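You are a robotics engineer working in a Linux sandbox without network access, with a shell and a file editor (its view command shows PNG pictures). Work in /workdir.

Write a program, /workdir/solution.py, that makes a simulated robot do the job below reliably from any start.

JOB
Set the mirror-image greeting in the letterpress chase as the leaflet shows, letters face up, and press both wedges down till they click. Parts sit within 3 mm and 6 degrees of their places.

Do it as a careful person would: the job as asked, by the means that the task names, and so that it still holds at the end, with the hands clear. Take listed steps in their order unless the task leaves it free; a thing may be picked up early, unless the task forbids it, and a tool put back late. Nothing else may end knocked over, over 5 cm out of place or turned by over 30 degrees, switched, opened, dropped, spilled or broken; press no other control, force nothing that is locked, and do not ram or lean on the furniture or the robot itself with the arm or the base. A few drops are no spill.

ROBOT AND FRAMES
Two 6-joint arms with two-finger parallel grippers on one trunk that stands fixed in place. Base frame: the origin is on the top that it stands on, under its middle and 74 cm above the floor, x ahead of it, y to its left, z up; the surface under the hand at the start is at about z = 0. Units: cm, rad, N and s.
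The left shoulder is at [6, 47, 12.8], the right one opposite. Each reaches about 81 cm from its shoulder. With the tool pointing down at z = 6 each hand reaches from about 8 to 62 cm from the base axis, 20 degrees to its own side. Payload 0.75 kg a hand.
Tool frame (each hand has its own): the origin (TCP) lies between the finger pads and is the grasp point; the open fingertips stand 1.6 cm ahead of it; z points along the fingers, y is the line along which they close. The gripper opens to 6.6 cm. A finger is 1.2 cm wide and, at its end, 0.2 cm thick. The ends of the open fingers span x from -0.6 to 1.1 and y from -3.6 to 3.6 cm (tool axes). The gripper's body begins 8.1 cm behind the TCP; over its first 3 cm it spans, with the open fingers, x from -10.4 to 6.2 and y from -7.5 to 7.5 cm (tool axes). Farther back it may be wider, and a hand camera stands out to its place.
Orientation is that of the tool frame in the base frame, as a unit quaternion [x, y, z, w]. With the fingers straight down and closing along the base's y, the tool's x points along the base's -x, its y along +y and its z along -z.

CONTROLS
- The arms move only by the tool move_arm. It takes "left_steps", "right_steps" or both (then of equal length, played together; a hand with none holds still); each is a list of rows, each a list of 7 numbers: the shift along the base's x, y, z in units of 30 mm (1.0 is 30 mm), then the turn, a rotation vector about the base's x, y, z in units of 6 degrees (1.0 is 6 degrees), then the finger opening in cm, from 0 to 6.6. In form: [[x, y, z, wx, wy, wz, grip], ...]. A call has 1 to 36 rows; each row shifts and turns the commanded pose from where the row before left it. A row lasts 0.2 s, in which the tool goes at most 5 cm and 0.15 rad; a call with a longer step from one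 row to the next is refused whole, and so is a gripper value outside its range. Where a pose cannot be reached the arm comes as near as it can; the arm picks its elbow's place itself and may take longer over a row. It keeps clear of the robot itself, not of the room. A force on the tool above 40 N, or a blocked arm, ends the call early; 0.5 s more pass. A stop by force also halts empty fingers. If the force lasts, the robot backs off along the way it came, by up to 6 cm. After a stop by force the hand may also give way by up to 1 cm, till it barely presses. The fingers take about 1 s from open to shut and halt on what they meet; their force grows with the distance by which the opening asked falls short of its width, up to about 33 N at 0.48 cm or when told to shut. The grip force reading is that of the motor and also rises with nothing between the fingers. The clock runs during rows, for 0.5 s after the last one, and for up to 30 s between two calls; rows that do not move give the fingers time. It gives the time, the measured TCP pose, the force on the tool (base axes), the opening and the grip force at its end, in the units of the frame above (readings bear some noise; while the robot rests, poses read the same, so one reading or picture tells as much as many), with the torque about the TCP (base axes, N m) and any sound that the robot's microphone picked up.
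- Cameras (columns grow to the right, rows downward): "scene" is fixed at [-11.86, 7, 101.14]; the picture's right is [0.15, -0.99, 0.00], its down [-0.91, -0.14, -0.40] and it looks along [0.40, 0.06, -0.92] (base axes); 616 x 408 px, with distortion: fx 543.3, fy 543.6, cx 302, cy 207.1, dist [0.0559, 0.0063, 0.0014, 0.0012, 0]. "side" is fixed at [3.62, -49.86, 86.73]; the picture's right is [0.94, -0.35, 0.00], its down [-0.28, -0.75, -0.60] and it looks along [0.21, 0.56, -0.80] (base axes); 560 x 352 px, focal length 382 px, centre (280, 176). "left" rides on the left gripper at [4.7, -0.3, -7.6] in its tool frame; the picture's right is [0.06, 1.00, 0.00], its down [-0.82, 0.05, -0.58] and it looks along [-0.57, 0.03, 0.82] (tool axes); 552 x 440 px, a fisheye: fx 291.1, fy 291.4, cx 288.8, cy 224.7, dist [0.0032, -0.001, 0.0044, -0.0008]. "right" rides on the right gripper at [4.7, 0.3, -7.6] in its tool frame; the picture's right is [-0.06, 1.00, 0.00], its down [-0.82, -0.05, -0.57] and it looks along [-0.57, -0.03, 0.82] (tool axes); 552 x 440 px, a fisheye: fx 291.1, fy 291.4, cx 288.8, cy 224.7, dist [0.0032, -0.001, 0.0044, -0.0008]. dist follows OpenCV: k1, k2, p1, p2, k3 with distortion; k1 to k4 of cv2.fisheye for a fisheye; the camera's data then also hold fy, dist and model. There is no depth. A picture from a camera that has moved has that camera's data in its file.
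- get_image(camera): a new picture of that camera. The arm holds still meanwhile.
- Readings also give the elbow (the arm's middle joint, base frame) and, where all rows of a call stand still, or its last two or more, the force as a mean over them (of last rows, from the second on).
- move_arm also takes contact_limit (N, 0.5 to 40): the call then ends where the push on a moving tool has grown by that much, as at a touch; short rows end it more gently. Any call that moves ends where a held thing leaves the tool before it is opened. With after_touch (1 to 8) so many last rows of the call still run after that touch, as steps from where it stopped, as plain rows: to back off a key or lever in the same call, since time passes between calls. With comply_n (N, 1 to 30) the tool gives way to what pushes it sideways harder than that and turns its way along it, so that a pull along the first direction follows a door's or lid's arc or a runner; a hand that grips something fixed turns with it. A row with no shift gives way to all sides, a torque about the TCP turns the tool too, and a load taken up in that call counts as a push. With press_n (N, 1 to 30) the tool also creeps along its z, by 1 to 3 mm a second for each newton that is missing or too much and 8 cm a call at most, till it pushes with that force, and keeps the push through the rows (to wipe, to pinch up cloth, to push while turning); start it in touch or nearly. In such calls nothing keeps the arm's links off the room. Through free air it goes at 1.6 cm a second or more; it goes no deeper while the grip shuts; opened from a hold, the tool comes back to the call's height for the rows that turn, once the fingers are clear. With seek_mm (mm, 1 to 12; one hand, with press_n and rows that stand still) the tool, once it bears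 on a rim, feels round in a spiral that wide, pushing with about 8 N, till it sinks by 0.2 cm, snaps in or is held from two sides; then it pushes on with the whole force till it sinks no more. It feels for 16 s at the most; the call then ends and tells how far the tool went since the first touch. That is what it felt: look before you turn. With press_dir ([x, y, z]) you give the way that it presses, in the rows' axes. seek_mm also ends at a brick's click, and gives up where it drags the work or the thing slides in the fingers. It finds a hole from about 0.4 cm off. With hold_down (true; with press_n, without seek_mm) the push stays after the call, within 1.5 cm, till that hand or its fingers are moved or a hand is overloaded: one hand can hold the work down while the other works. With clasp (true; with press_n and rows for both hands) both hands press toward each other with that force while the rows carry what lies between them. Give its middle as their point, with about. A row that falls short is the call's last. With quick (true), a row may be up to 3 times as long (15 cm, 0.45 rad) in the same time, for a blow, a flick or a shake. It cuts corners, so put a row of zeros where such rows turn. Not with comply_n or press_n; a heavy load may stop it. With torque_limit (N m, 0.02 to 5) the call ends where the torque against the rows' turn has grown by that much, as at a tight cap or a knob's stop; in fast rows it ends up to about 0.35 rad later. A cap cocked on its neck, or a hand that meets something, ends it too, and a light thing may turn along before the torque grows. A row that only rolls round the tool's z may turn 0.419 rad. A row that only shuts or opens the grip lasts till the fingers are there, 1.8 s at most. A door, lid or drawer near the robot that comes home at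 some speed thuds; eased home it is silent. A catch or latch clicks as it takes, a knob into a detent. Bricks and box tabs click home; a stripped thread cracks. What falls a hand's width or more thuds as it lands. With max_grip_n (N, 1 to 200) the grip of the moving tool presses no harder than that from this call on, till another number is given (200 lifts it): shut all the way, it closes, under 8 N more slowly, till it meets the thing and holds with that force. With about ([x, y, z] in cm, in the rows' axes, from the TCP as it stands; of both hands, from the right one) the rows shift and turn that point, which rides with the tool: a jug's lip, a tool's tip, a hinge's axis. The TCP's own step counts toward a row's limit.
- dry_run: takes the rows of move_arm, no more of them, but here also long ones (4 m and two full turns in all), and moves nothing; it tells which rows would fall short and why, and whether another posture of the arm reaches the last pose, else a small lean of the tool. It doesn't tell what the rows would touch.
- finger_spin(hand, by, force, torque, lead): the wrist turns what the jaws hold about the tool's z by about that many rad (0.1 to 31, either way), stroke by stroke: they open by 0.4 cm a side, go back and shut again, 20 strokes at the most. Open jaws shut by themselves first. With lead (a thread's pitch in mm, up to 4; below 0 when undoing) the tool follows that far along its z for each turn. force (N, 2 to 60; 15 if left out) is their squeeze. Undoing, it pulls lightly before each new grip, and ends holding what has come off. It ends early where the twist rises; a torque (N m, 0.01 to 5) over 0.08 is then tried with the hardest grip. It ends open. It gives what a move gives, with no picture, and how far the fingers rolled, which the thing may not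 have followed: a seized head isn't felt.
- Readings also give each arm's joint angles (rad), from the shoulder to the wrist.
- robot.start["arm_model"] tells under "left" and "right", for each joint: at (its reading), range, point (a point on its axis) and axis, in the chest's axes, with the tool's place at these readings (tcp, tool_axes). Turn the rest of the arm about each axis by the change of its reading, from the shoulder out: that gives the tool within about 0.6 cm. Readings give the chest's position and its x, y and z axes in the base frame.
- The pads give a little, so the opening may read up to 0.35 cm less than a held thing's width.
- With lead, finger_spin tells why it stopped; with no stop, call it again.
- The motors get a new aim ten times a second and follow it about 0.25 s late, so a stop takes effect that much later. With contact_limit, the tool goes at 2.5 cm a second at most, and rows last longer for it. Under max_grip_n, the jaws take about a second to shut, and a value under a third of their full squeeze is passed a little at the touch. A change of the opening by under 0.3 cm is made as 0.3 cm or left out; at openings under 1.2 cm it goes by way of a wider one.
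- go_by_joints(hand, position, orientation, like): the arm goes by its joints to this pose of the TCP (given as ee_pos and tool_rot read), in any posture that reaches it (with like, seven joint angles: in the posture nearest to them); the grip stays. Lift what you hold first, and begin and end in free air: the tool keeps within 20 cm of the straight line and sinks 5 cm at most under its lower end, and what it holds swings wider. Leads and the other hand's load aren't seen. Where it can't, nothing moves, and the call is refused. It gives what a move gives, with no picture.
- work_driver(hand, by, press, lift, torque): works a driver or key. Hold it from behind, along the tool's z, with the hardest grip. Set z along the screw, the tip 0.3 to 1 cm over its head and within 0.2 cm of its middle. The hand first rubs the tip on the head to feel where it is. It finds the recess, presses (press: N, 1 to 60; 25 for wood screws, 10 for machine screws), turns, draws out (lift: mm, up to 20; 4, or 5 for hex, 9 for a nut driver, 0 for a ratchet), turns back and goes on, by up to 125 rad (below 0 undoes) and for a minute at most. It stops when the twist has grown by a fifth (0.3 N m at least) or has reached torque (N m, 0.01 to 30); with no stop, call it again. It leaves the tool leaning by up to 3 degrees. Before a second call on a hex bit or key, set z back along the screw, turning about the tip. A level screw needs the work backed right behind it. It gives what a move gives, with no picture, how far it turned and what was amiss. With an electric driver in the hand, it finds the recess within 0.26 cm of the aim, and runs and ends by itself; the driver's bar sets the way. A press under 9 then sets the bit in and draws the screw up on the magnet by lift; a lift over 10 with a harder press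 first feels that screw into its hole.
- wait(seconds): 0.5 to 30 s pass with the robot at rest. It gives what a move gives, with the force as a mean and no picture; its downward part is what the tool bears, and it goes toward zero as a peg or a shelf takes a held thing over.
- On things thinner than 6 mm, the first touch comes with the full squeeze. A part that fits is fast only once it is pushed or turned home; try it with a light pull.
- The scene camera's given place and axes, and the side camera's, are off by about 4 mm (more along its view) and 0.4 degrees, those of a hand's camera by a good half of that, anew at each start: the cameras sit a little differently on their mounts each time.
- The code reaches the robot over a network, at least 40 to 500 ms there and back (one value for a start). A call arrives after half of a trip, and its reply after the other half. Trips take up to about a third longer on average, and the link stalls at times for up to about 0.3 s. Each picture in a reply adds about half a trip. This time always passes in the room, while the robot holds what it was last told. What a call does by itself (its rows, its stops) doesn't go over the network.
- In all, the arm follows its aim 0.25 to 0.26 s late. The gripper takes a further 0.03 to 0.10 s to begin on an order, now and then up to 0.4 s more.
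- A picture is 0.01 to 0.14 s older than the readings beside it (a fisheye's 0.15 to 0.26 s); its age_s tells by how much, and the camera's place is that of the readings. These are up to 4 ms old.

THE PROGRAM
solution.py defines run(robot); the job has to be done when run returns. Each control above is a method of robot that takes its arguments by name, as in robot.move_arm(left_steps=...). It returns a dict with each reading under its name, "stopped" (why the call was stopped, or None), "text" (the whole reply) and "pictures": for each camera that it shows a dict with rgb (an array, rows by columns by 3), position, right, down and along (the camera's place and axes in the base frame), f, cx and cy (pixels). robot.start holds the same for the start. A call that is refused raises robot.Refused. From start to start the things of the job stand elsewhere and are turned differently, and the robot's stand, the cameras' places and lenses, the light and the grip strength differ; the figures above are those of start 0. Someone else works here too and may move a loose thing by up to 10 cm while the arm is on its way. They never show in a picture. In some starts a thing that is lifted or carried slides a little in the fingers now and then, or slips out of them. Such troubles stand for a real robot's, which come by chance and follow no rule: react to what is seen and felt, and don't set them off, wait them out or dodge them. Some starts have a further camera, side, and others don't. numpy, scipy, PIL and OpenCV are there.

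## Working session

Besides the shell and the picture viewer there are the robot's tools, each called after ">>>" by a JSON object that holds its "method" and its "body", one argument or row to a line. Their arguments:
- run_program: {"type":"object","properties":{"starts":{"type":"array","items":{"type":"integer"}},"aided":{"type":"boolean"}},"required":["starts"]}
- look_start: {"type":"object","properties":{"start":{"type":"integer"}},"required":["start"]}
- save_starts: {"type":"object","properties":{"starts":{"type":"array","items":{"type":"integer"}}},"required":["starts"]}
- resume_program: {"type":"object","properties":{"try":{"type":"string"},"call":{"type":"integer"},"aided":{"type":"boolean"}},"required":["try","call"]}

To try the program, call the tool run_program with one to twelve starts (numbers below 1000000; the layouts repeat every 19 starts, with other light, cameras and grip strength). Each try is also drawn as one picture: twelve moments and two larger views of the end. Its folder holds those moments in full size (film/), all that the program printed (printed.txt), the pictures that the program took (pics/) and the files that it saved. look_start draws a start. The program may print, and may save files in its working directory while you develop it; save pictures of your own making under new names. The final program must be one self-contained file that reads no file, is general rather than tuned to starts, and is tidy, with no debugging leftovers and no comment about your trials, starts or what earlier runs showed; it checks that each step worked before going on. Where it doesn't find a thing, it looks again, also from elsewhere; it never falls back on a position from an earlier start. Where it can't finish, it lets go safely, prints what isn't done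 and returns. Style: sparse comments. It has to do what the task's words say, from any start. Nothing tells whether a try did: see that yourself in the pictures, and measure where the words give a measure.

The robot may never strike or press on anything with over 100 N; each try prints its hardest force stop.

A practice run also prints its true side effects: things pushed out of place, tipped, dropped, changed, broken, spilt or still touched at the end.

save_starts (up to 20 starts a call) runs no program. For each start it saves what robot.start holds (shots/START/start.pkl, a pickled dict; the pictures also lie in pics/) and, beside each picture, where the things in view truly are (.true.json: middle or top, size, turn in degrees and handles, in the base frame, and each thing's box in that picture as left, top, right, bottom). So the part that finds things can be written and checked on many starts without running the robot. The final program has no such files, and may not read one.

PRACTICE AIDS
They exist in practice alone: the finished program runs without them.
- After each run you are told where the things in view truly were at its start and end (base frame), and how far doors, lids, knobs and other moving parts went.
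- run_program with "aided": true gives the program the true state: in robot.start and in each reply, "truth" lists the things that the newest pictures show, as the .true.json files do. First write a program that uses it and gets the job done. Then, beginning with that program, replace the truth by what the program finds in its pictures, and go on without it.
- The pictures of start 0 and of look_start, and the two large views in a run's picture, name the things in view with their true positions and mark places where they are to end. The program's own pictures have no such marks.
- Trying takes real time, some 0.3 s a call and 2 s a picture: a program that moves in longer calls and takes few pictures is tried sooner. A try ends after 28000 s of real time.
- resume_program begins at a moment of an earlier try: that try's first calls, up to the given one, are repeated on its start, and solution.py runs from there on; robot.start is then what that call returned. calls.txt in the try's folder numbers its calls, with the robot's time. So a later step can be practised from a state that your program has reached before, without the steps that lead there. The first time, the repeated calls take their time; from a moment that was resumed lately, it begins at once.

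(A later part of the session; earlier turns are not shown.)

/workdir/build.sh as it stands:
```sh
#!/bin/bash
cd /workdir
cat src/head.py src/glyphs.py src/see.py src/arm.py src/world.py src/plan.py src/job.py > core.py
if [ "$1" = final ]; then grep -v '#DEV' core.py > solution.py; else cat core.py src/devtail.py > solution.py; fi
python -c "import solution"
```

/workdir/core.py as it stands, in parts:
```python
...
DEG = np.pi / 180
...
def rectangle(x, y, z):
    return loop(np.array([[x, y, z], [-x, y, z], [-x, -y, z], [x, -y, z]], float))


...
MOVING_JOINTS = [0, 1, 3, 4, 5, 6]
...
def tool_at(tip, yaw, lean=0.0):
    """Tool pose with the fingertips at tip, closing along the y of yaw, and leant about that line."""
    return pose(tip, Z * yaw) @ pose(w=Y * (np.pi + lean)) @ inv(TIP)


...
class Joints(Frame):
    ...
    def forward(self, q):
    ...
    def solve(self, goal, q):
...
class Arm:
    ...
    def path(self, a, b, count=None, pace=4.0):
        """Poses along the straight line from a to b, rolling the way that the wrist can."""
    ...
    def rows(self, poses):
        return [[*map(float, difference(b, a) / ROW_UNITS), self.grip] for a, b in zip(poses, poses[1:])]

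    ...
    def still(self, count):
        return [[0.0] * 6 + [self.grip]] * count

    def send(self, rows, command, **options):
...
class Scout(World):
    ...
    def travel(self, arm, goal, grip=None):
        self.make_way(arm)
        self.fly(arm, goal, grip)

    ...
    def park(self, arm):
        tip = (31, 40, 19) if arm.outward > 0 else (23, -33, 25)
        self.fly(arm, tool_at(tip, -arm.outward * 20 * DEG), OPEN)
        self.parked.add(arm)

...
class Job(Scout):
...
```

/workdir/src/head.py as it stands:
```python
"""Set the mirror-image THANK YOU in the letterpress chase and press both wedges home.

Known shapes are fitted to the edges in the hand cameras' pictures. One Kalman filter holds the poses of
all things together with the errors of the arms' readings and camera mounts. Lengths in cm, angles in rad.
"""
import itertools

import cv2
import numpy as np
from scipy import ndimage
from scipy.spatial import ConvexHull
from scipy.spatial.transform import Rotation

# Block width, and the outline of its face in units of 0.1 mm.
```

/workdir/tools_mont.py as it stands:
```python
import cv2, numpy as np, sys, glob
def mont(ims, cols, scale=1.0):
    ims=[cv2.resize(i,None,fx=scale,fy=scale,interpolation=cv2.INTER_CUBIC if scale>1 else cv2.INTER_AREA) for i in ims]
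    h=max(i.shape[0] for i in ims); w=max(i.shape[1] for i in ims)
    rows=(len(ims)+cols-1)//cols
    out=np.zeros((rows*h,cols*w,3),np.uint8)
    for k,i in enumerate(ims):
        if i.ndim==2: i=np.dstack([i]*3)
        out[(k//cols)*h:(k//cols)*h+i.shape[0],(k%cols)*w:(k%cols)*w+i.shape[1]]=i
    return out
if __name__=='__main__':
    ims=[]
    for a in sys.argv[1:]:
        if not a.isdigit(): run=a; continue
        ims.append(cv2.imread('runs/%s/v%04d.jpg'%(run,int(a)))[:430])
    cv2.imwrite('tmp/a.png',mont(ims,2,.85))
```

View /workdir/tmp/a.png

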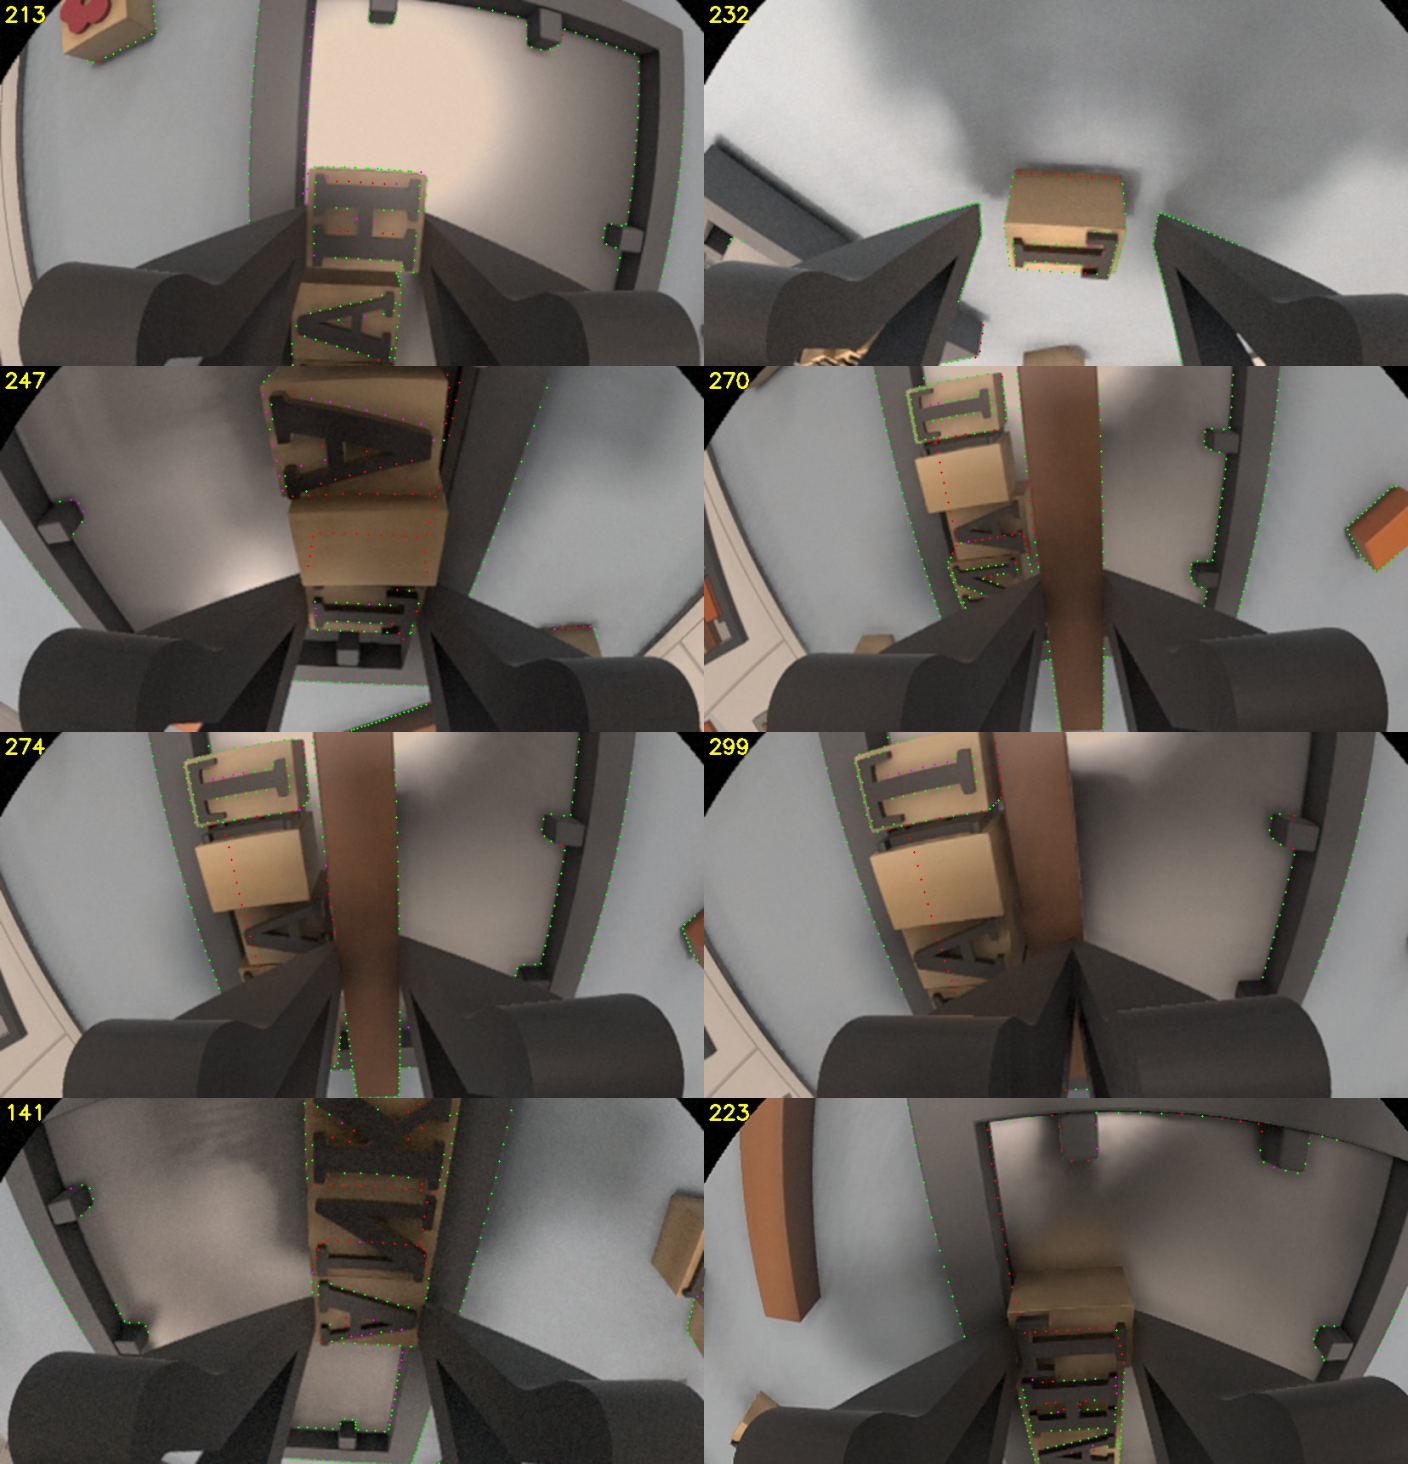

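```bash
cd /workdir; cat > c1.py <<'E'
import pickle,numpy as np,sys
np.set_printoptions(suppress=True,precision=1,linewidth=200)
R=pickle.load(open(f'runs/{sys.argv[1]}/rec.pkl','rb')); a,b=map(int,sys.argv[2:4]); prev={}
f=lambda v,k='%6.1f':''.join(k%x for x in np.clip(v,-99,99))
for n,side,qc,q,F,tip,nr,held,step in R:
    if side in prev and a<=n<=b:
        pc,pq=prev[side]; print(n,side[0],'%2d'%nr,'dc',f((qc-pc)*1e3),' dq',f((q-pq)*1e3),' lag',f((qc-q)*1e3))
    prev[side]=qc,q
E
python c1.py 005_start0 262 298; python c1.py 005_start9 196 216
```

```text
262 r  3 dc    5.8  30.0  39.4  -6.1 -61.1  18.5  dq   -0.1  29.9  44.3  -2.8 -73.3   5.5  lag    7.2  30.0 -15.4 -34.2  -7.4  36.7
263 r  2 dc    7.1   1.8 -21.0  -6.5  24.3   7.7  dq    4.4   6.0 -10.4  -5.9  23.9  12.2  lag    9.9  25.8 -26.0 -34.8  -7.0  32.2
264 r  2 dc   -0.4 -14.1  -3.7  -1.0 -11.7 -10.0  dq    1.8   1.0  -7.7 -10.0  -3.7   1.3  lag    7.7  10.7 -22.0 -25.8 -15.0  20.9
266 r  3 dc   -0.0  -0.0   0.0   0.0  -0.0  -0.0  dq   -0.5  -0.6  -0.8   2.8  -1.0  -8.6  lag    8.2  11.3 -21.2 -28.6 -14.0  29.5
267 r  5 dc   -1.0 -99.0 -74.7  -0.9  99.0   1.8  dq    1.7 -91.5 -75.0  -3.3  99.0   6.0  lag    5.4   1.1 -20.8 -26.2 -14.7  25.3
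269 r  7 dc   99.0  99.0 -99.0  74.2  99.0 -99.0  dq   99.0  99.0 -99.0  74.8  99.0 -99.0  lag    2.1   6.3  -2.6 -26.7 -25.2   5.0
271 r  4 dc    0.6  22.1  57.7 -17.4 -75.4  -4.2  dq    1.0  14.7  57.7 -14.5 -80.3  -7.8  lag    1.8  13.6  -2.6 -29.6 -20.4   8.5
272 r  2 dc    0.1  12.9 -22.8  -6.8  19.4   4.0  dq   -0.7  17.3 -16.0 -11.3  22.1  -0.7  lag    2.5   9.2  -9.4 -25.1 -23.1  13.2
273 r  2 dc    1.3 -14.4   0.6  10.3 -14.8   6.1  dq   -0.2  -0.2  -4.0   5.0  -9.3   0.9  lag    4.1  -4.9  -4.8 -19.8 -28.5  18.3
275 r  2 dc   -2.6 -26.2  41.7  15.7 -35.7  -9.0  dq    0.6 -10.9  37.7  16.6 -43.0  -2.0  lag    0.9 -20.2  -0.7 -20.7 -21.2  11.3
276 r  2 dc   -2.7  -2.3 -15.7 -15.5  20.2  -0.6  dq   -3.5  -2.0  -3.0  -8.1  15.4  -1.3  lag    1.7 -20.6 -13.5 -28.0 -16.5  12.1
277 r  2 dc    3.4  -0.4  -5.7  -1.4  -3.2   1.9  dq    0.2  -4.2 -10.5  -4.4  -1.0   0.8  lag    4.8 -16.8  -8.7 -25.1 -18.7  13.1
279 r  4 dc    3.3  27.8  47.2  11.7 -57.6  -6.2  dq    1.3  -0.5  39.9  11.8 -51.8  -6.7  lag    6.8  11.6  -1.5 -25.2 -24.5  13.7
280 r  3 dc    1.0  41.1 -12.6 -14.8  -1.1  10.2  dq   -0.1  29.3   1.9  -6.3  -7.0   2.0  lag    7.9  23.4 -16.1 -33.7 -18.5  21.9
282 r  2 dc    5.5  12.1 -26.8  -1.5  13.0   9.4  dq    2.3  13.7 -25.4  -5.6  12.2   8.3  lag   11.1  21.8 -17.5 -29.6 -17.7  23.0
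283 r  2 dc    3.6   2.1  -7.7   4.5   2.2  -1.2  dq    1.0   6.2 -10.7  -0.4   4.4   1.4  lag   13.7  17.6 -14.5 -24.7 -19.9  20.3
284 r  2 dc    2.6 -14.0   8.0   5.5  -5.6  -5.0  dq   -0.1  -0.1   0.3   4.4  -1.0  -1.8  lag   16.4   3.7  -6.7 -23.6 -24.4  17.1
286 r  1 dc    0.0   0.0  -0.0  -0.0   0.0   0.0  dq   10.0  -1.3   8.5  -0.2 -13.9   0.6  lag    6.5   5.1 -15.2 -23.4 -10.5  16.5
287 r  6 dc   -0.7 -46.9 -89.5  -7.0  99.0  11.0  dq   -0.9 -23.5 -91.7  -1.5  99.0   7.6  lag    6.7 -18.4 -12.9 -28.9 -15.6  20.0
289 r  2 dc   21.9 -54.6  89.0  -2.3 -55.4  29.1  dq   20.5 -58.0  78.6  -3.9 -47.5  27.2  lag    8.1 -15.0  -2.5 -27.3 -23.6  21.8
291 r  4 dc    1.4  29.4  45.0   6.9 -61.4   3.1  dq    0.2  -1.5  61.0   1.6 -74.4   2.8  lag    9.3  15.9 -18.5 -22.0 -10.6  22.1
292 r  3 dc    0.6  43.6 -35.2  -1.3  25.7  -7.5  dq    1.8  38.2 -23.2   3.1  24.0  -3.2  lag    8.1  21.2 -30.5 -26.3  -8.9  17.8
293 r  2 dc   -1.9 -14.1  -5.4  -8.8 -10.3   0.6  dq    0.1   0.9 -16.8  -8.0  -1.2   4.9  lag    6.2   6.1 -19.0 -27.1 -18.0  13.5
295 r  3 dc   -1.7  11.6  53.6  13.8 -60.6  -9.0  dq    2.4   3.2  40.1   8.1 -57.8  -0.3  lag    2.1  14.6  -5.6 -21.3 -20.8   4.8
296 r  3 dc   -5.6  22.9  -3.2  -5.4  11.7 -12.5  dq   -3.0  20.5   5.6   0.9   6.5 -18.4  lag   -0.5  17.0 -14.4 -27.7 -15.7  10.7
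297 r  3 dc   -0.2 -17.4 -13.7  -7.5  -2.0  16.5  dq   -2.4   0.4  -5.7  -7.0  -1.6   7.7  lag    1.6  -0.9 -22.3 -28.2 -16.1  19.5
298 r  5 dc  -29.6  21.2 -53.5  14.3  33.1 -35.0  dq  -29.1   3.0 -54.6   4.0  32.9 -24.4  lag    1.1  17.3 -21.2 -17.9 -15.8   8.9
196 r  2 dc    7.4 -21.4 -11.0   5.0  20.3  -0.5  dq    6.2  -0.6  -6.9   7.3  24.6  -3.1  lag    7.2  -3.5  10.9  -0.7 -62.5  -0.5
198 r  3 dc   -4.7  36.9  17.5   0.4 -69.5  -9.8  dq   -0.8  16.6  12.2   2.2 -74.1 -10.3  lag    3.4  16.7  16.3  -2.6 -57.9  -0.0
199 r  2 dc   -0.6   6.7  10.7   0.0  16.1   0.1  dq   -0.9   6.4  10.3  -0.5  10.2   1.6  lag    3.6  17.0  16.7  -2.1 -52.0  -1.6
201 r  2 dc   -0.9  11.3 -11.5  -8.6  -1.8  -1.0  dq   -2.3  12.4  -1.7  -6.0   3.1  -9.7  lag    5.1  16.0   7.0  -4.6 -56.9   7.0
202 r  2 dc    5.4 -22.5   7.9  11.3  -7.8  12.5  dq    6.5  -2.8   0.1   5.1  -5.3  19.8  lag    3.9  -3.8  14.8   1.6 -59.4  -0.3
203 r  4 dc   -0.0   0.0   0.0   0.0  -0.0  -0.0  dq   -0.7  -2.2   0.5   2.4  -1.8   0.3  lag    4.6  -1.6  14.3  -0.8 -57.6  -0.6
204 r  5 dc   -0.1 -95.0 -79.2 -20.6  99.0  30.1  dq    1.5 -87.4 -79.2 -20.5  99.0  30.2  lag    3.0  -9.2  14.3  -0.9 -61.1  -0.6
206 r  8 dc   99.0  99.0 -99.0 -32.4  99.0  99.0  dq   99.0  99.0 -99.0  -4.0  99.0  99.0  lag   15.2  14.1  -7.6 -29.3 -31.6  20.9
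208 r  4 dc   12.4  33.6  31.3 -25.8 -57.3  13.6  dq   14.2  31.4  27.6 -27.3 -62.0  13.0  lag   13.5  16.3  -3.9 -27.7 -26.9  21.5
209 r  2 dc    0.2 -19.4   6.7  15.6  16.6   1.0  dq    4.2   0.2   0.8   6.6  17.9  -0.2  lag    9.4  -3.3   2.0 -18.7 -28.2  22.7
210 r  2 dc   -7.1 -19.4   5.7   3.1 -13.1   2.1  dq   -3.6  -0.4   3.8   1.8  -4.1   8.5  lag    6.0 -22.3   3.8 -17.3 -37.2  16.3
212 r  2 dc   -4.6  -4.6   5.2   1.3 -11.6 -17.1  dq   -5.5  -6.4   1.0   4.9 -15.4 -16.1  lag    6.8 -20.6   8.1 -20.9 -33.4  15.2
213 r  2 dc    7.4  -0.2  14.0  -1.9   8.4  11.8  dq    6.2  -2.7  17.1  -4.9   6.4  16.4  lag    8.0 -18.1   5.0 -18.0 -31.4  10.7
214 r  2 dc   -3.3   8.9 -17.2  10.3  -7.5 -16.7  dq   -1.4  -0.1 -13.1  10.7   0.9 -13.2  lag    6.1  -9.2   0.9 -18.3 -39.9   7.2
216 r  4 dc   -5.4  39.6  35.1  -9.3 -61.3  -8.0  dq   -5.6  18.3  31.5  -1.5 -68.6 -20.0  lag    6.3  12.1   4.5 -26.2 -32.5  19.2
```

```bash
cd /workdir; ./build.sh; cat core.py - > solution.py <<'E'
import pickle
def run(robot):
    j=Job(robot); rec=[]
    for a in j.arms: j.park(a)
    for a in j.arms:
        for tip,yaw,lean in (((34,-2*a.outward,7),-a.outward*20,0),((18,8*a.outward,7),-a.outward*150,10)):
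            j.travel(a,tool_at(tip,yaw*DEG,lean*DEG))
            q0=a.joints.solve(a.command,a.joints.q); amp=np.array([.5,1.6,1,1,1,1])*1e-3*[1,-1,-1,1,1,1]
            def to(q,n=1,still=1,tag=''):
                c=a.joints.forward(q)[0]; a.send(a.rows(a.path(a.command,c,n))+a.still(still),c)
                rec.append((a.side,tag,q-q0,a.joints.q-q0,np.array(a.reply[a.side+'_joint angles'])[MOVING_JOINTS]-q0,a.reply[a.side+'_contact_force']))
            to(q0,tag='start')
            for k in list(range(4,25,4)): to(q0+amp*k,tag='up')
            for _ in range(2): to(q0+amp*24,1,9,'wait')
            for k in list(range(20,-21,-4)): to(q0+amp*k,tag='down')
            to(q0-amp*20,1,9,'wait')
            for k,n in ((20,1),(-20,1),(20,5),(-20,5),(20,12),(-20,12)): to(q0+amp*k,n,1,'jump%d'%n)
    pickle.dump(rec,open('rec.pkl','wb'))
E
```

```text
(no output)
```

>>> {"method": "run_program", "body": {
  "starts": [0,9,4]
}}

```text
start 0: the program crashed; ended at 35 s after 25 calls; force stops 0; side effects: none; picture: runs/006_start0/film.png
truly, at the start (base frame, cm): letterpress chase middle [33.0, -1.2, 1.0], turned -95.0 degrees; type letter k block middle [42.8, 28.1, 1.2], turned -162.0 degrees; type letter n block middle [50.6, 30.7, 1.2], turned 90.0 degrees; type letter a block middle [19.4, 37.4, 1.2], turned -25.0 degrees; type letter h block middle [17.7, 12.8, 1.2], turned -48.0 degrees; type letter t block middle [36.7, 16.2, 1.2], turned -40.0 degrees; heart ornament middle [12.7, 19.9, 1.2], turned 39.0 degrees; type letter u block middle [13.1, 25.7, 1.2], turned -13.0 degrees; type letter o block middle [28.6, 22.3, 1.2], turned -144.0 degrees; type letter y block middle [46.7, 7.7, 1.2], turned -7.0 degrees; flower ornament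 middle [45.7, -11.1, 1.2], turned -171.0 degrees; long spacing bar middle [9.6, -20.2, 0.8], turned -107.0 degrees; long spacing bar middle [38.3, -20.3, 0.8], turned -137.0 degrees; short spacing bar middle [37.1, -27.7, 0.8], turned -177.0 degrees; long locking wedge middle [26.7, -16.8, 1.1], turned 20.0 degrees; short locking wedge middle [17.0, 2.3, 1.1], turned -48.0 degrees
truly, at the end (base frame, cm): letterpress chase middle [33.0, -1.2, 1.0], turned -95.0 degrees; type letter k block middle [42.8, 28.1, 1.2], turned -162.0 degrees; type letter n block middle [50.6, 30.7, 1.2], turned 90.0 degrees; type letter a block middle [19.4, 37.4, 1.2], turned -25.0 degrees; type letter h block middle [17.7, 12.8, 1.2], turned -48.0 degrees; type letter t block middle [36.7, 16.2, 1.2], turned -40.0 degrees; heart ornament middle [12.7, 19.9, 1.2], turned 39.0 degrees; type letter u block middle [13.1, 25.7, 1.2], turned -13.0 degrees; type letter o block middle [28.6, 22.3, 1.2], turned -144.0 degrees; type letter y block middle [46.7, 7.7, 1.2], turned -7.0 degrees; flower ornament middle [45.7, -11.1, 1.2], turned -171.0 degrees; long spacing bar middle [9.6, -20.2, 0.8], turned -107.0 degrees; long spacing bar middle [38.3, -20.3, 0.8], turned -137.0 degrees; short spacing bar middle [37.1, -27.7, 0.8], turned -177.0 degrees; long locking wedge middle [26.7, -16.8, 1.1], turned 20.0 degrees; short locking wedge middle [17.0, 2.3, 1.1], turned -48.0 degrees
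Traceback (most recent call last):
  File "solution.py", line 1423, in run
    for k,n in ((20,1),(-20,1),(20,5),(-20,5),(20,12),(-20,12)): to(q0+amp*k,n,1,'jump%d'%n)
                                                                 ~~^^^^^^^^^^^^^^^^^^^^^^^^^
  File "solution.py", line 1416, in to
    c=a.joints.forward(q)[0]; a.send(a.rows(a.path(a.command,c,n))+a.still(still),c)
                              ~~~~~~^^^^^^^^^^^^^^^^^^^^^^^^^^^^^^^^^^^^^^^^^^^^^^^^
  File "solution.py", line 831, in send
    self.take(self.robot.move_arm(**{self.side + "_steps": rows[i:i + 36]}, **options))
              ~~~~~~~~~~~~~~~~~~~^^^^^^^^^^^^^^^^^^^^^^^^^^^^^^^^^^^^^^^^^^^^^^^^^^^^^
Refused: row 1 steps farther than a row can; nothing moved

start 9: the program crashed; ended at 33 s after 25 calls; force stops 0; side effects: none; picture: runs/006_start9/film.png
truly, at the start (base frame, cm): letterpress chase middle [22.1, 4.9, 1.0], turned -71.0 degrees; type letter k block middle [43.8, 29.7, 1.2], turned 90.0 degrees; type letter n block middle [42.8, 46.0, 1.2], turned -94.0 degrees; type letter a block middle [19.9, 41.2, 1.2], turned -156.0 degrees; type letter h block middle [27.5, 37.5, 1.2], turned -85.0 degrees; type letter t block middle [35.5, -12.4, 1.2], turned -29.0 degrees; heart ornament middle [46.8, 37.5, 1.2], turned 16.0 degrees; type letter u block middle [35.5, 14.9, 1.2], turned -149.0 degrees; type letter o block middle [35.9, 37.2, 1.2], turned -147.0 degrees; type letter y block middle [41.0, 13.6, 1.2], turned -43.0 degrees; flower ornament middle [20.7, 32.5, 1.2], turned -154.0 degrees; long spacing bar middle [13.6, -14.4, 0.8], turned 170.0 degrees; long spacing bar middle [36.4, -0.4, 0.8], turned -91.0 degrees; short spacing bar middle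 [43.7, -15.5, 0.8], turned 109.0 degrees; long locking wedge middle [44.2, 6.4, 1.1], turned 54.0 degrees; short locking wedge middle [24.7, -15.1, 1.1], turned 72.0 degrees
truly, at the end (base frame, cm): letterpress chase middle [22.1, 4.9, 1.0], turned -71.0 degrees; type letter k block middle [43.8, 29.7, 1.2], turned 90.0 degrees; type letter n block middle [42.8, 46.0, 1.2], turned -94.0 degrees; type letter a block middle [19.9, 41.2, 1.2], turned -156.0 degrees; type letter h block middle [27.5, 37.5, 1.2], turned -85.0 degrees; type letter t block middle [35.5, -12.4, 1.2], turned -29.0 degrees; heart ornament middle [46.8, 37.5, 1.2], turned 16.0 degrees; type letter u block middle [35.5, 14.9, 1.2], turned -149.0 degrees; type letter o block middle [35.9, 37.2, 1.2], turned -147.0 degrees; type letter y block middle [41.0, 13.6, 1.2], turned -43.0 degrees; flower ornament middle [20.7, 32.5, 1.2], turned -154.0 degrees; long spacing bar middle [13.6, -14.4, 0.8], turned 170.0 degrees; long spacing bar middle [36.4, -0.4, 0.8], turned -91.0 degrees; short spacing bar middle [43.7, -15.5, 0.8], turned 109.0 degrees; long locking wedge middle [44.2, 6.4, 1.1], turned 54.0 degrees; short locking wedge middle [24.7, -15.1, 1.1], turned 72.0 degrees
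Traceback (most recent call last):
  File "solution.py", line 1423, in run
    for k,n in ((20,1),(-20,1),(20,5),(-20,5),(20,12),(-20,12)): to(q0+amp*k,n,1,'jump%d'%n)
                                                                 ~~^^^^^^^^^^^^^^^^^^^^^^^^^
  File "solution.py", line 1416, in to
    c=a.joints.forward(q)[0]; a.send(a.rows(a.path(a.command,c,n))+a.still(still),c)
                              ~~~~~~^^^^^^^^^^^^^^^^^^^^^^^^^^^^^^^^^^^^^^^^^^^^^^^^
  File "solution.py", line 831, in send
    self.take(self.robot.move_arm(**{self.side + "_steps": rows[i:i + 36]}, **options))
              ~~~~~~~~~~~~~~~~~~~^^^^^^^^^^^^^^^^^^^^^^^^^^^^^^^^^^^^^^^^^^^^^^^^^^^^^
Refused: row 1 steps farther than a row can; nothing moved

start 4: the program crashed; ended at 33 s after 25 calls; force stops 0; side effects: none; picture: runs/006_start4/film.png
truly, at the start (base frame, cm): letterpress chase middle [33.3, 3.1, 1.0], turned -85.0 degrees; type letter k block middle [13.2, 12.1, 1.2], turned -20.0 degrees; type letter n block middle [31.4, 35.7, 1.2], turned 61.0 degrees; type letter a block middle [47.6, -3.6, 1.2], turned -95.0 degrees; type letter h block middle [56.2, 33.2, 1.2], turned -122.0 degrees; type letter t block middle [49.5, 28.3, 1.2], turned 138.0 degrees; heart ornament middle [20.5, -5.2, 1.2], turned -40.0 degrees; type letter u block middle [27.1, 22.8, 1.2], turned 97.0 degrees; type letter o block middle [21.9, -17.1, 1.2], turned -86.0 degrees; type letter y block middle [43.9, 17.5, 1.2], turned -122.0 degrees; flower ornament middle [44.1, 26.5, 1.2], turned -42.0 degrees; long spacing bar middle [42.2, -32.2, 0.8], turned 179.0 degrees; long spacing bar middle [42.4, -22.6, 0.8], turned 170.0 degrees; short spacing bar middle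 [45.0, -14.7, 0.8], turned -63.0 degrees; long locking wedge middle [31.6, -26.1, 1.1], turned -133.0 degrees; short locking wedge middle [25.2, -11.7, 1.1], turned -118.0 degrees
truly, at the end (base frame, cm): letterpress chase middle [33.3, 3.1, 1.0], turned -85.0 degrees; type letter k block middle [13.2, 12.1, 1.2], turned -20.0 degrees; type letter n block middle [31.4, 35.7, 1.2], turned 61.0 degrees; type letter a block middle [47.6, -3.6, 1.2], turned -95.0 degrees; type letter h block middle [56.2, 33.2, 1.2], turned -122.0 degrees; type letter t block middle [49.5, 28.3, 1.2], turned 138.0 degrees; heart ornament middle [20.5, -5.2, 1.2], turned -40.0 degrees; type letter u block middle [27.1, 22.8, 1.2], turned 97.0 degrees; type letter o block middle [21.9, -17.1, 1.2], turned -86.0 degrees; type letter y block middle [43.9, 17.5, 1.2], turned -122.0 degrees; flower ornament middle [44.1, 26.5, 1.2], turned -42.0 degrees; long spacing bar middle [42.2, -32.2, 0.8], turned 179.0 degrees; long spacing bar middle [42.4, -22.6, 0.8], turned 170.0 degrees; short spacing bar middle [45.0, -14.7, 0.8], turned -63.0 degrees; long locking wedge middle [31.6, -26.1, 1.1], turned -133.0 degrees; short locking wedge middle [25.2, -11.7, 1.1], turned -118.0 degrees
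Traceback (most recent call last):
  File "solution.py", line 1423, in run
    for k,n in ((20,1),(-20,1),(20,5),(-20,5),(20,12),(-20,12)): to(q0+amp*k,n,1,'jump%d'%n)
                                                                 ~~^^^^^^^^^^^^^^^^^^^^^^^^^
  File "solution.py", line 1416, in to
    c=a.joints.forward(q)[0]; a.send(a.rows(a.path(a.command,c,n))+a.still(still),c)
                              ~~~~~~^^^^^^^^^^^^^^^^^^^^^^^^^^^^^^^^^^^^^^^^^^^^^^^^
  File "solution.py", line 831, in send
    self.take(self.robot.move_arm(**{self.side + "_steps": rows[i:i + 36]}, **options))
              ~~~~~~~~~~~~~~~~~~~^^^^^^^^^^^^^^^^^^^^^^^^^^^^^^^^^^^^^^^^^^^^^^^^^^^^^
Refused: row 1 steps farther than a row can; nothing moved
```

```bash
cd /workdir; sed -i 's/((20,1),(-20,1),(20,5)/((20,2),(-20,2),(20,5)/' solution.py; tail -18 solution.py > src/exp_ident.py; head -2 src/exp_ident.py
```

```text
import pickle
def run(robot):
```

>>> {"method": "run_program", "body": {
  "starts": [0,9],
  "aided": true
}}

```text
start 0: the program ran to its end; ended at 188 s after 117 calls; force stops 0; side effects: none; picture: runs/007_start0/film.png
truly, at the start (base frame, cm): letterpress chase middle [33.0, -1.2, 1.0], turned -95.0 degrees; type letter k block middle [42.8, 28.1, 1.2], turned -162.0 degrees; type letter n block middle [50.6, 30.7, 1.2], turned 90.0 degrees; type letter a block middle [19.4, 37.4, 1.2], turned -25.0 degrees; type letter h block middle [17.7, 12.8, 1.2], turned -48.0 degrees; type letter t block middle [36.7, 16.2, 1.2], turned -40.0 degrees; heart ornament middle [12.7, 19.9, 1.2], turned 39.0 degrees; type letter u block middle [13.1, 25.7, 1.2], turned -13.0 degrees; type letter o block middle [28.6, 22.3, 1.2], turned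 -144.0 degrees; type letter y block middle [46.7, 7.7, 1.2], turned -7.0 degrees; flower ornament middle [45.7, -11.1, 1.2], turned -171.0 degrees; long spacing bar middle [9.6, -20.2, 0.8], turned -107.0 degrees; long spacing bar middle [38.3, -20.3, 0.8], turned -137.0 degrees; short spacing bar middle [37.1, -27.7, 0.8], turned -177.0 degrees; long locking wedge middle [26.7, -16.8, 1.1], turned 20.0 degrees; short locking wedge middle [17.0, 2.3, 1.1], turned -48.0 degrees
truly, at the end (base frame, cm): letterpress chase middle [33.0, -1.2, 1.0], turned -95.0 degrees; type letter k block middle [42.8, 28.1, 1.2], turned -162.0 degrees; type letter n block middle [50.6, 30.7, 1.2], turned 90.0 degrees; type letter a block middle [19.4, 37.4, 1.2], turned -25.0 degrees; type letter h block middle [17.7, 12.8, 1.2], turned -48.0 degrees; type letter t block middle [36.7, 16.2, 1.2], turned -40.0 degrees; heart ornament middle [12.7, 19.9, 1.2], turned 39.0 degrees; type letter u block middle [13.1, 25.7, 1.2], turned -13.0 degrees; type letter o block middle [28.6, 22.3, 1.2], turned -144.0 degrees; type letter y block middle [46.7, 7.7, 1.2], turned -7.0 degrees; flower ornament middle [45.7, -11.1, 1.2], turned -171.0 degrees; long spacing bar middle [9.6, -20.2, 0.8], turned -107.0 degrees; long spacing bar middle [38.3, -20.3, 0.8], turned -137.0 degrees; short spacing bar middle [37.1, -27.7, 0.8], turned -177.0 degrees; long locking wedge middle [26.7, -16.8, 1.1], turned 20.0 degrees; short locking wedge middle [17.0, 2.3, 1.1], turned -48.0 degrees

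start 9: the program ran to its end; ended at 179 s after 117 calls; force stops 0; side effects: none; picture: runs/007_start9/film.png
truly, at the start (base frame, cm): letterpress chase middle [22.1, 4.9, 1.0], turned -71.0 degrees; type letter k block middle [43.8, 29.7, 1.2], turned 90.0 degrees; type letter n block middle [42.8, 46.0, 1.2], turned -94.0 degrees; type letter a block middle [19.9, 41.2, 1.2], turned -156.0 degrees; type letter h block middle [27.5, 37.5, 1.2], turned -85.0 degrees; type letter t block middle [35.5, -12.4, 1.2], turned -29.0 degrees; heart ornament middle [46.8, 37.5, 1.2], turned 16.0 degrees; type letter u block middle [35.5, 14.9, 1.2], turned -149.0 degrees; type letter o block middle [35.9, 37.2, 1.2], turned -147.0 degrees; type letter y block middle [41.0, 13.6, 1.2], turned -43.0 degrees; flower ornament middle [20.7, 32.5, 1.2], turned -154.0 degrees; long spacing bar middle [13.6, -14.4, 0.8], turned 170.0 degrees; long spacing bar middle [36.4, -0.4, 0.8], turned -91.0 degrees; short spacing bar middle [43.7, -15.5, 0.8], turned 109.0 degrees; long locking wedge middle [44.2, 6.4, 1.1], turned 54.0 degrees; short locking wedge middle [24.7, -15.1, 1.1], turned 72.0 degrees
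truly, at the end (base frame, cm): letterpress chase middle [22.1, 4.9, 1.0], turned -71.0 degrees; type letter k block middle [43.8, 29.7, 1.2], turned 90.0 degrees; type letter n block middle [42.8, 46.0, 1.2], turned -94.0 degrees; type letter a block middle [19.9, 41.2, 1.2], turned -156.0 degrees; type letter h block middle [27.5, 37.5, 1.2], turned -85.0 degrees; type letter t block middle [35.5, -12.4, 1.2], turned -29.0 degrees; heart ornament middle [46.8, 37.5, 1.2], turned 16.0 degrees; type letter u block middle [35.5, 14.9, 1.2], turned -149.0 degrees; type letter o block middle [35.9, 37.2, 1.2], turned -147.0 degrees; type letter y block middle [41.0, 13.6, 1.2], turned -43.0 degrees; flower ornament middle [20.7, 32.5, 1.2], turned -154.0 degrees; long spacing bar middle [13.6, -14.4, 0.8], turned 170.0 degrees; long spacing bar middle [36.4, -0.4, 0.8], turned -91.0 degrees; short spacing bar middle [43.7, -15.5, 0.8], turned 109.0 degrees; long locking wedge middle [44.2, 6.4, 1.1], turned 54.0 degrees; short locking wedge middle [24.7, -15.1, 1.1], turned 72.0 degrees
```

```bash
cd /workdir; cat > c2.py <<'E'
import pickle,numpy as np,cv2
from tools_mont import mont
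ims=[]
for s in (0,9):
    R=pickle.load(open(f'runs/007_start{s}/rec.pkl','rb')); n=len(R)//4
    for b in range(4):
        B=R[b*n:(b+1)*n]
        for j in range(6):
            im=np.full((170,260,3),255,np.uint8); c=np.array([r[2][j] for r in B])*1e3; q=np.array([r[3][j] for r in B])*1e3
            lag=c-q; m=(lag.max()+lag.min())/2
            for g in range(-20,21,10): cv2.line(im,(0,85-g*3),(260,85-g*3),(220,220,220))
            pts=[(int(8+i*9),int(85-(l-m)*3)) for i,l in enumerate(lag)]
            for i,(p,r) in enumerate(zip(pts,B)):
                if i: cv2.line(im,pts[i-1],p,(180,180,180))
                cv2.circle(im,p,2,{'up':(0,150,0),'down':(0,0,255),'wait':(0,0,0),'start':(0,0,0)}.get(r[1],(255,0,0)),-1)
            cv2.putText(im,'s%d %s j%d m%.0f'%(s,B[0][0],j,m),(3,12),0,.45,(0,0,0)); cv2.rectangle(im,(0,0),(259,169),(0,0,0)); ims.append(im)
cv2.imwrite('tmp/a.png',mont(ims,6))
E
python c2.py
```

```text
(no output)
```

View /workdir/tmp/a.png

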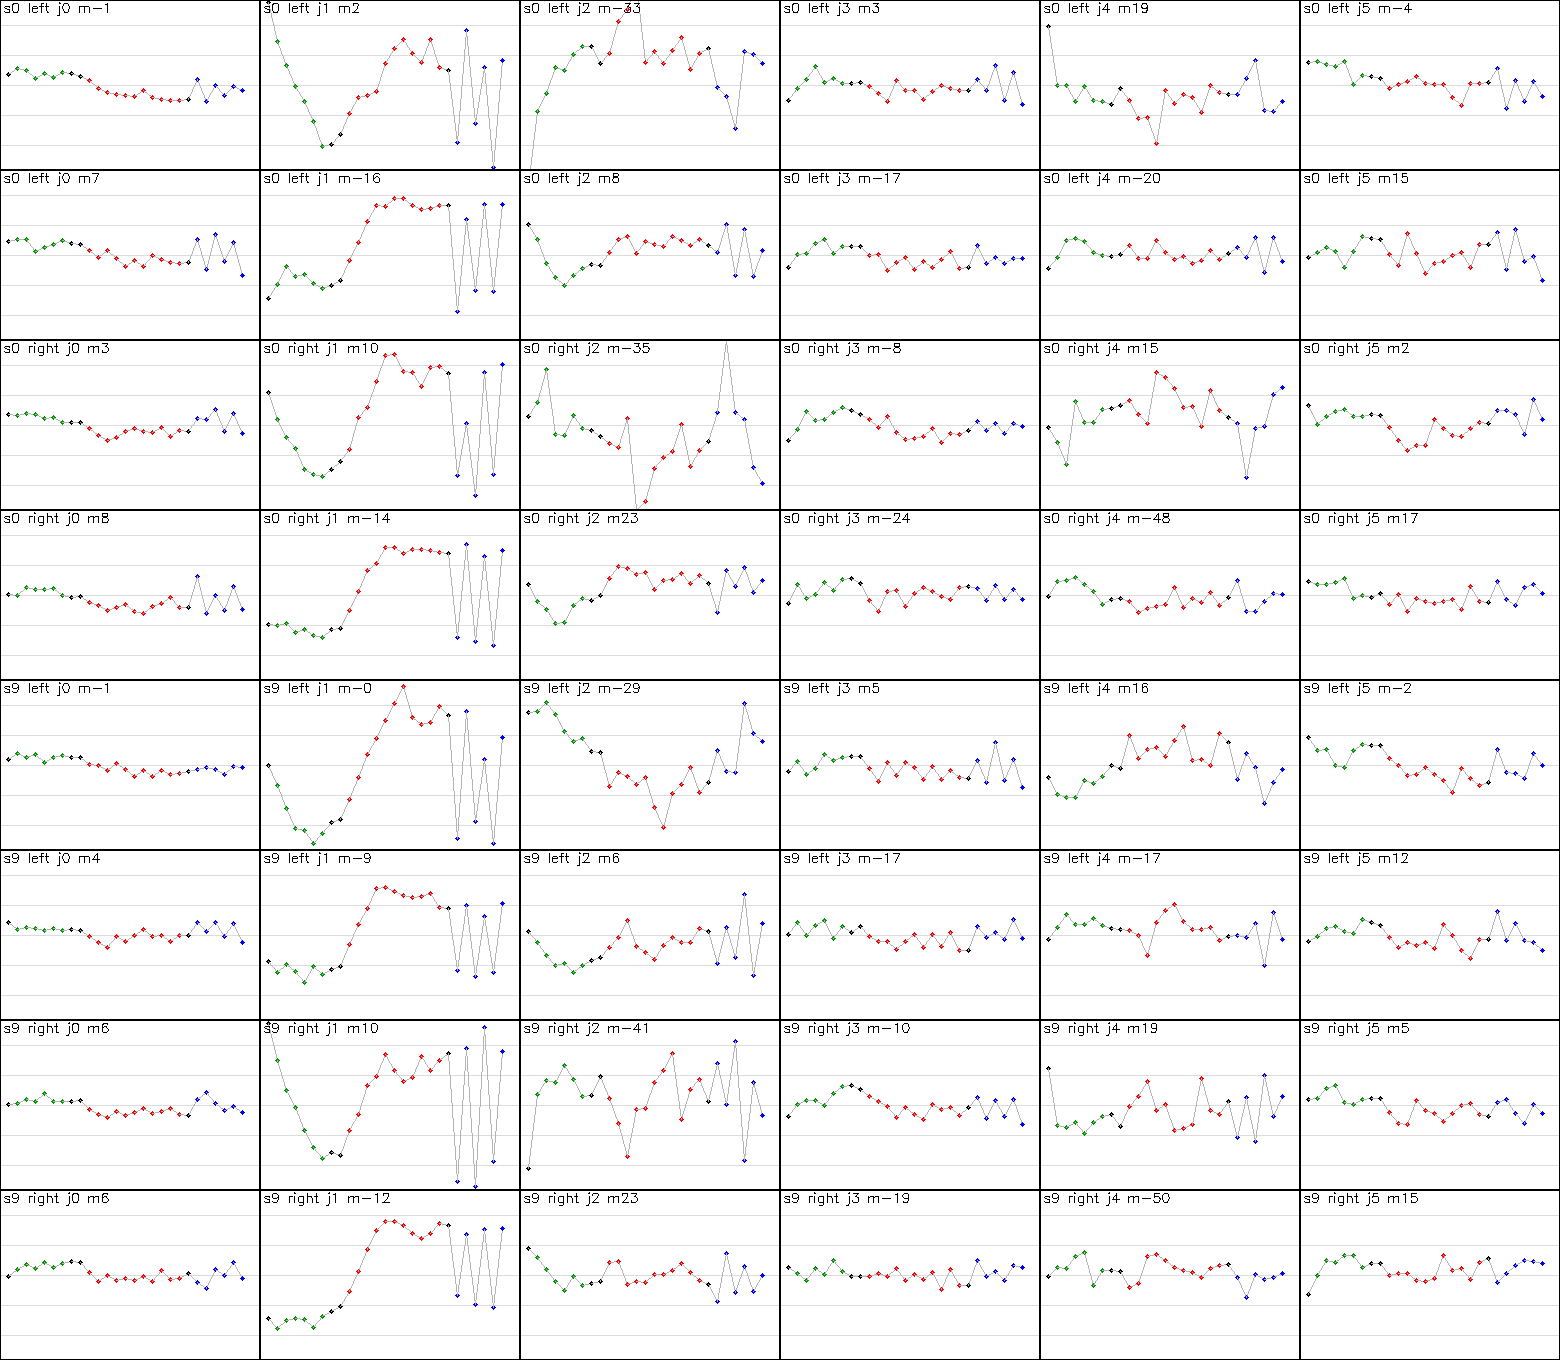

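```bash
cd /workdir; ls runs/005_start9/pics | head -4; ls runs/005_start9/pics | wc -l; python - <<'E'
import cv2,numpy as np
from tools_mont import mont
ims=[]
for r,n,(x,y) in (('005_start9',223,(330,180)),('005_start9',141,(330,80)),('005_start0',213,(330,170)),('005_start0',247,(310,0))):
    im=cv2.imread(f'runs/{r}/v{n:04d}.jpg')[y:y+230,x:x+220]; ims.append((im.astype(float)*1.6).clip(0,255).astype(np.uint8))
cv2.imwrite('tmp/a.png',mont(ims,4,1.8))
E
```

```text
000_left.json
000_left.png
000_right.json
000_right.png
508
```

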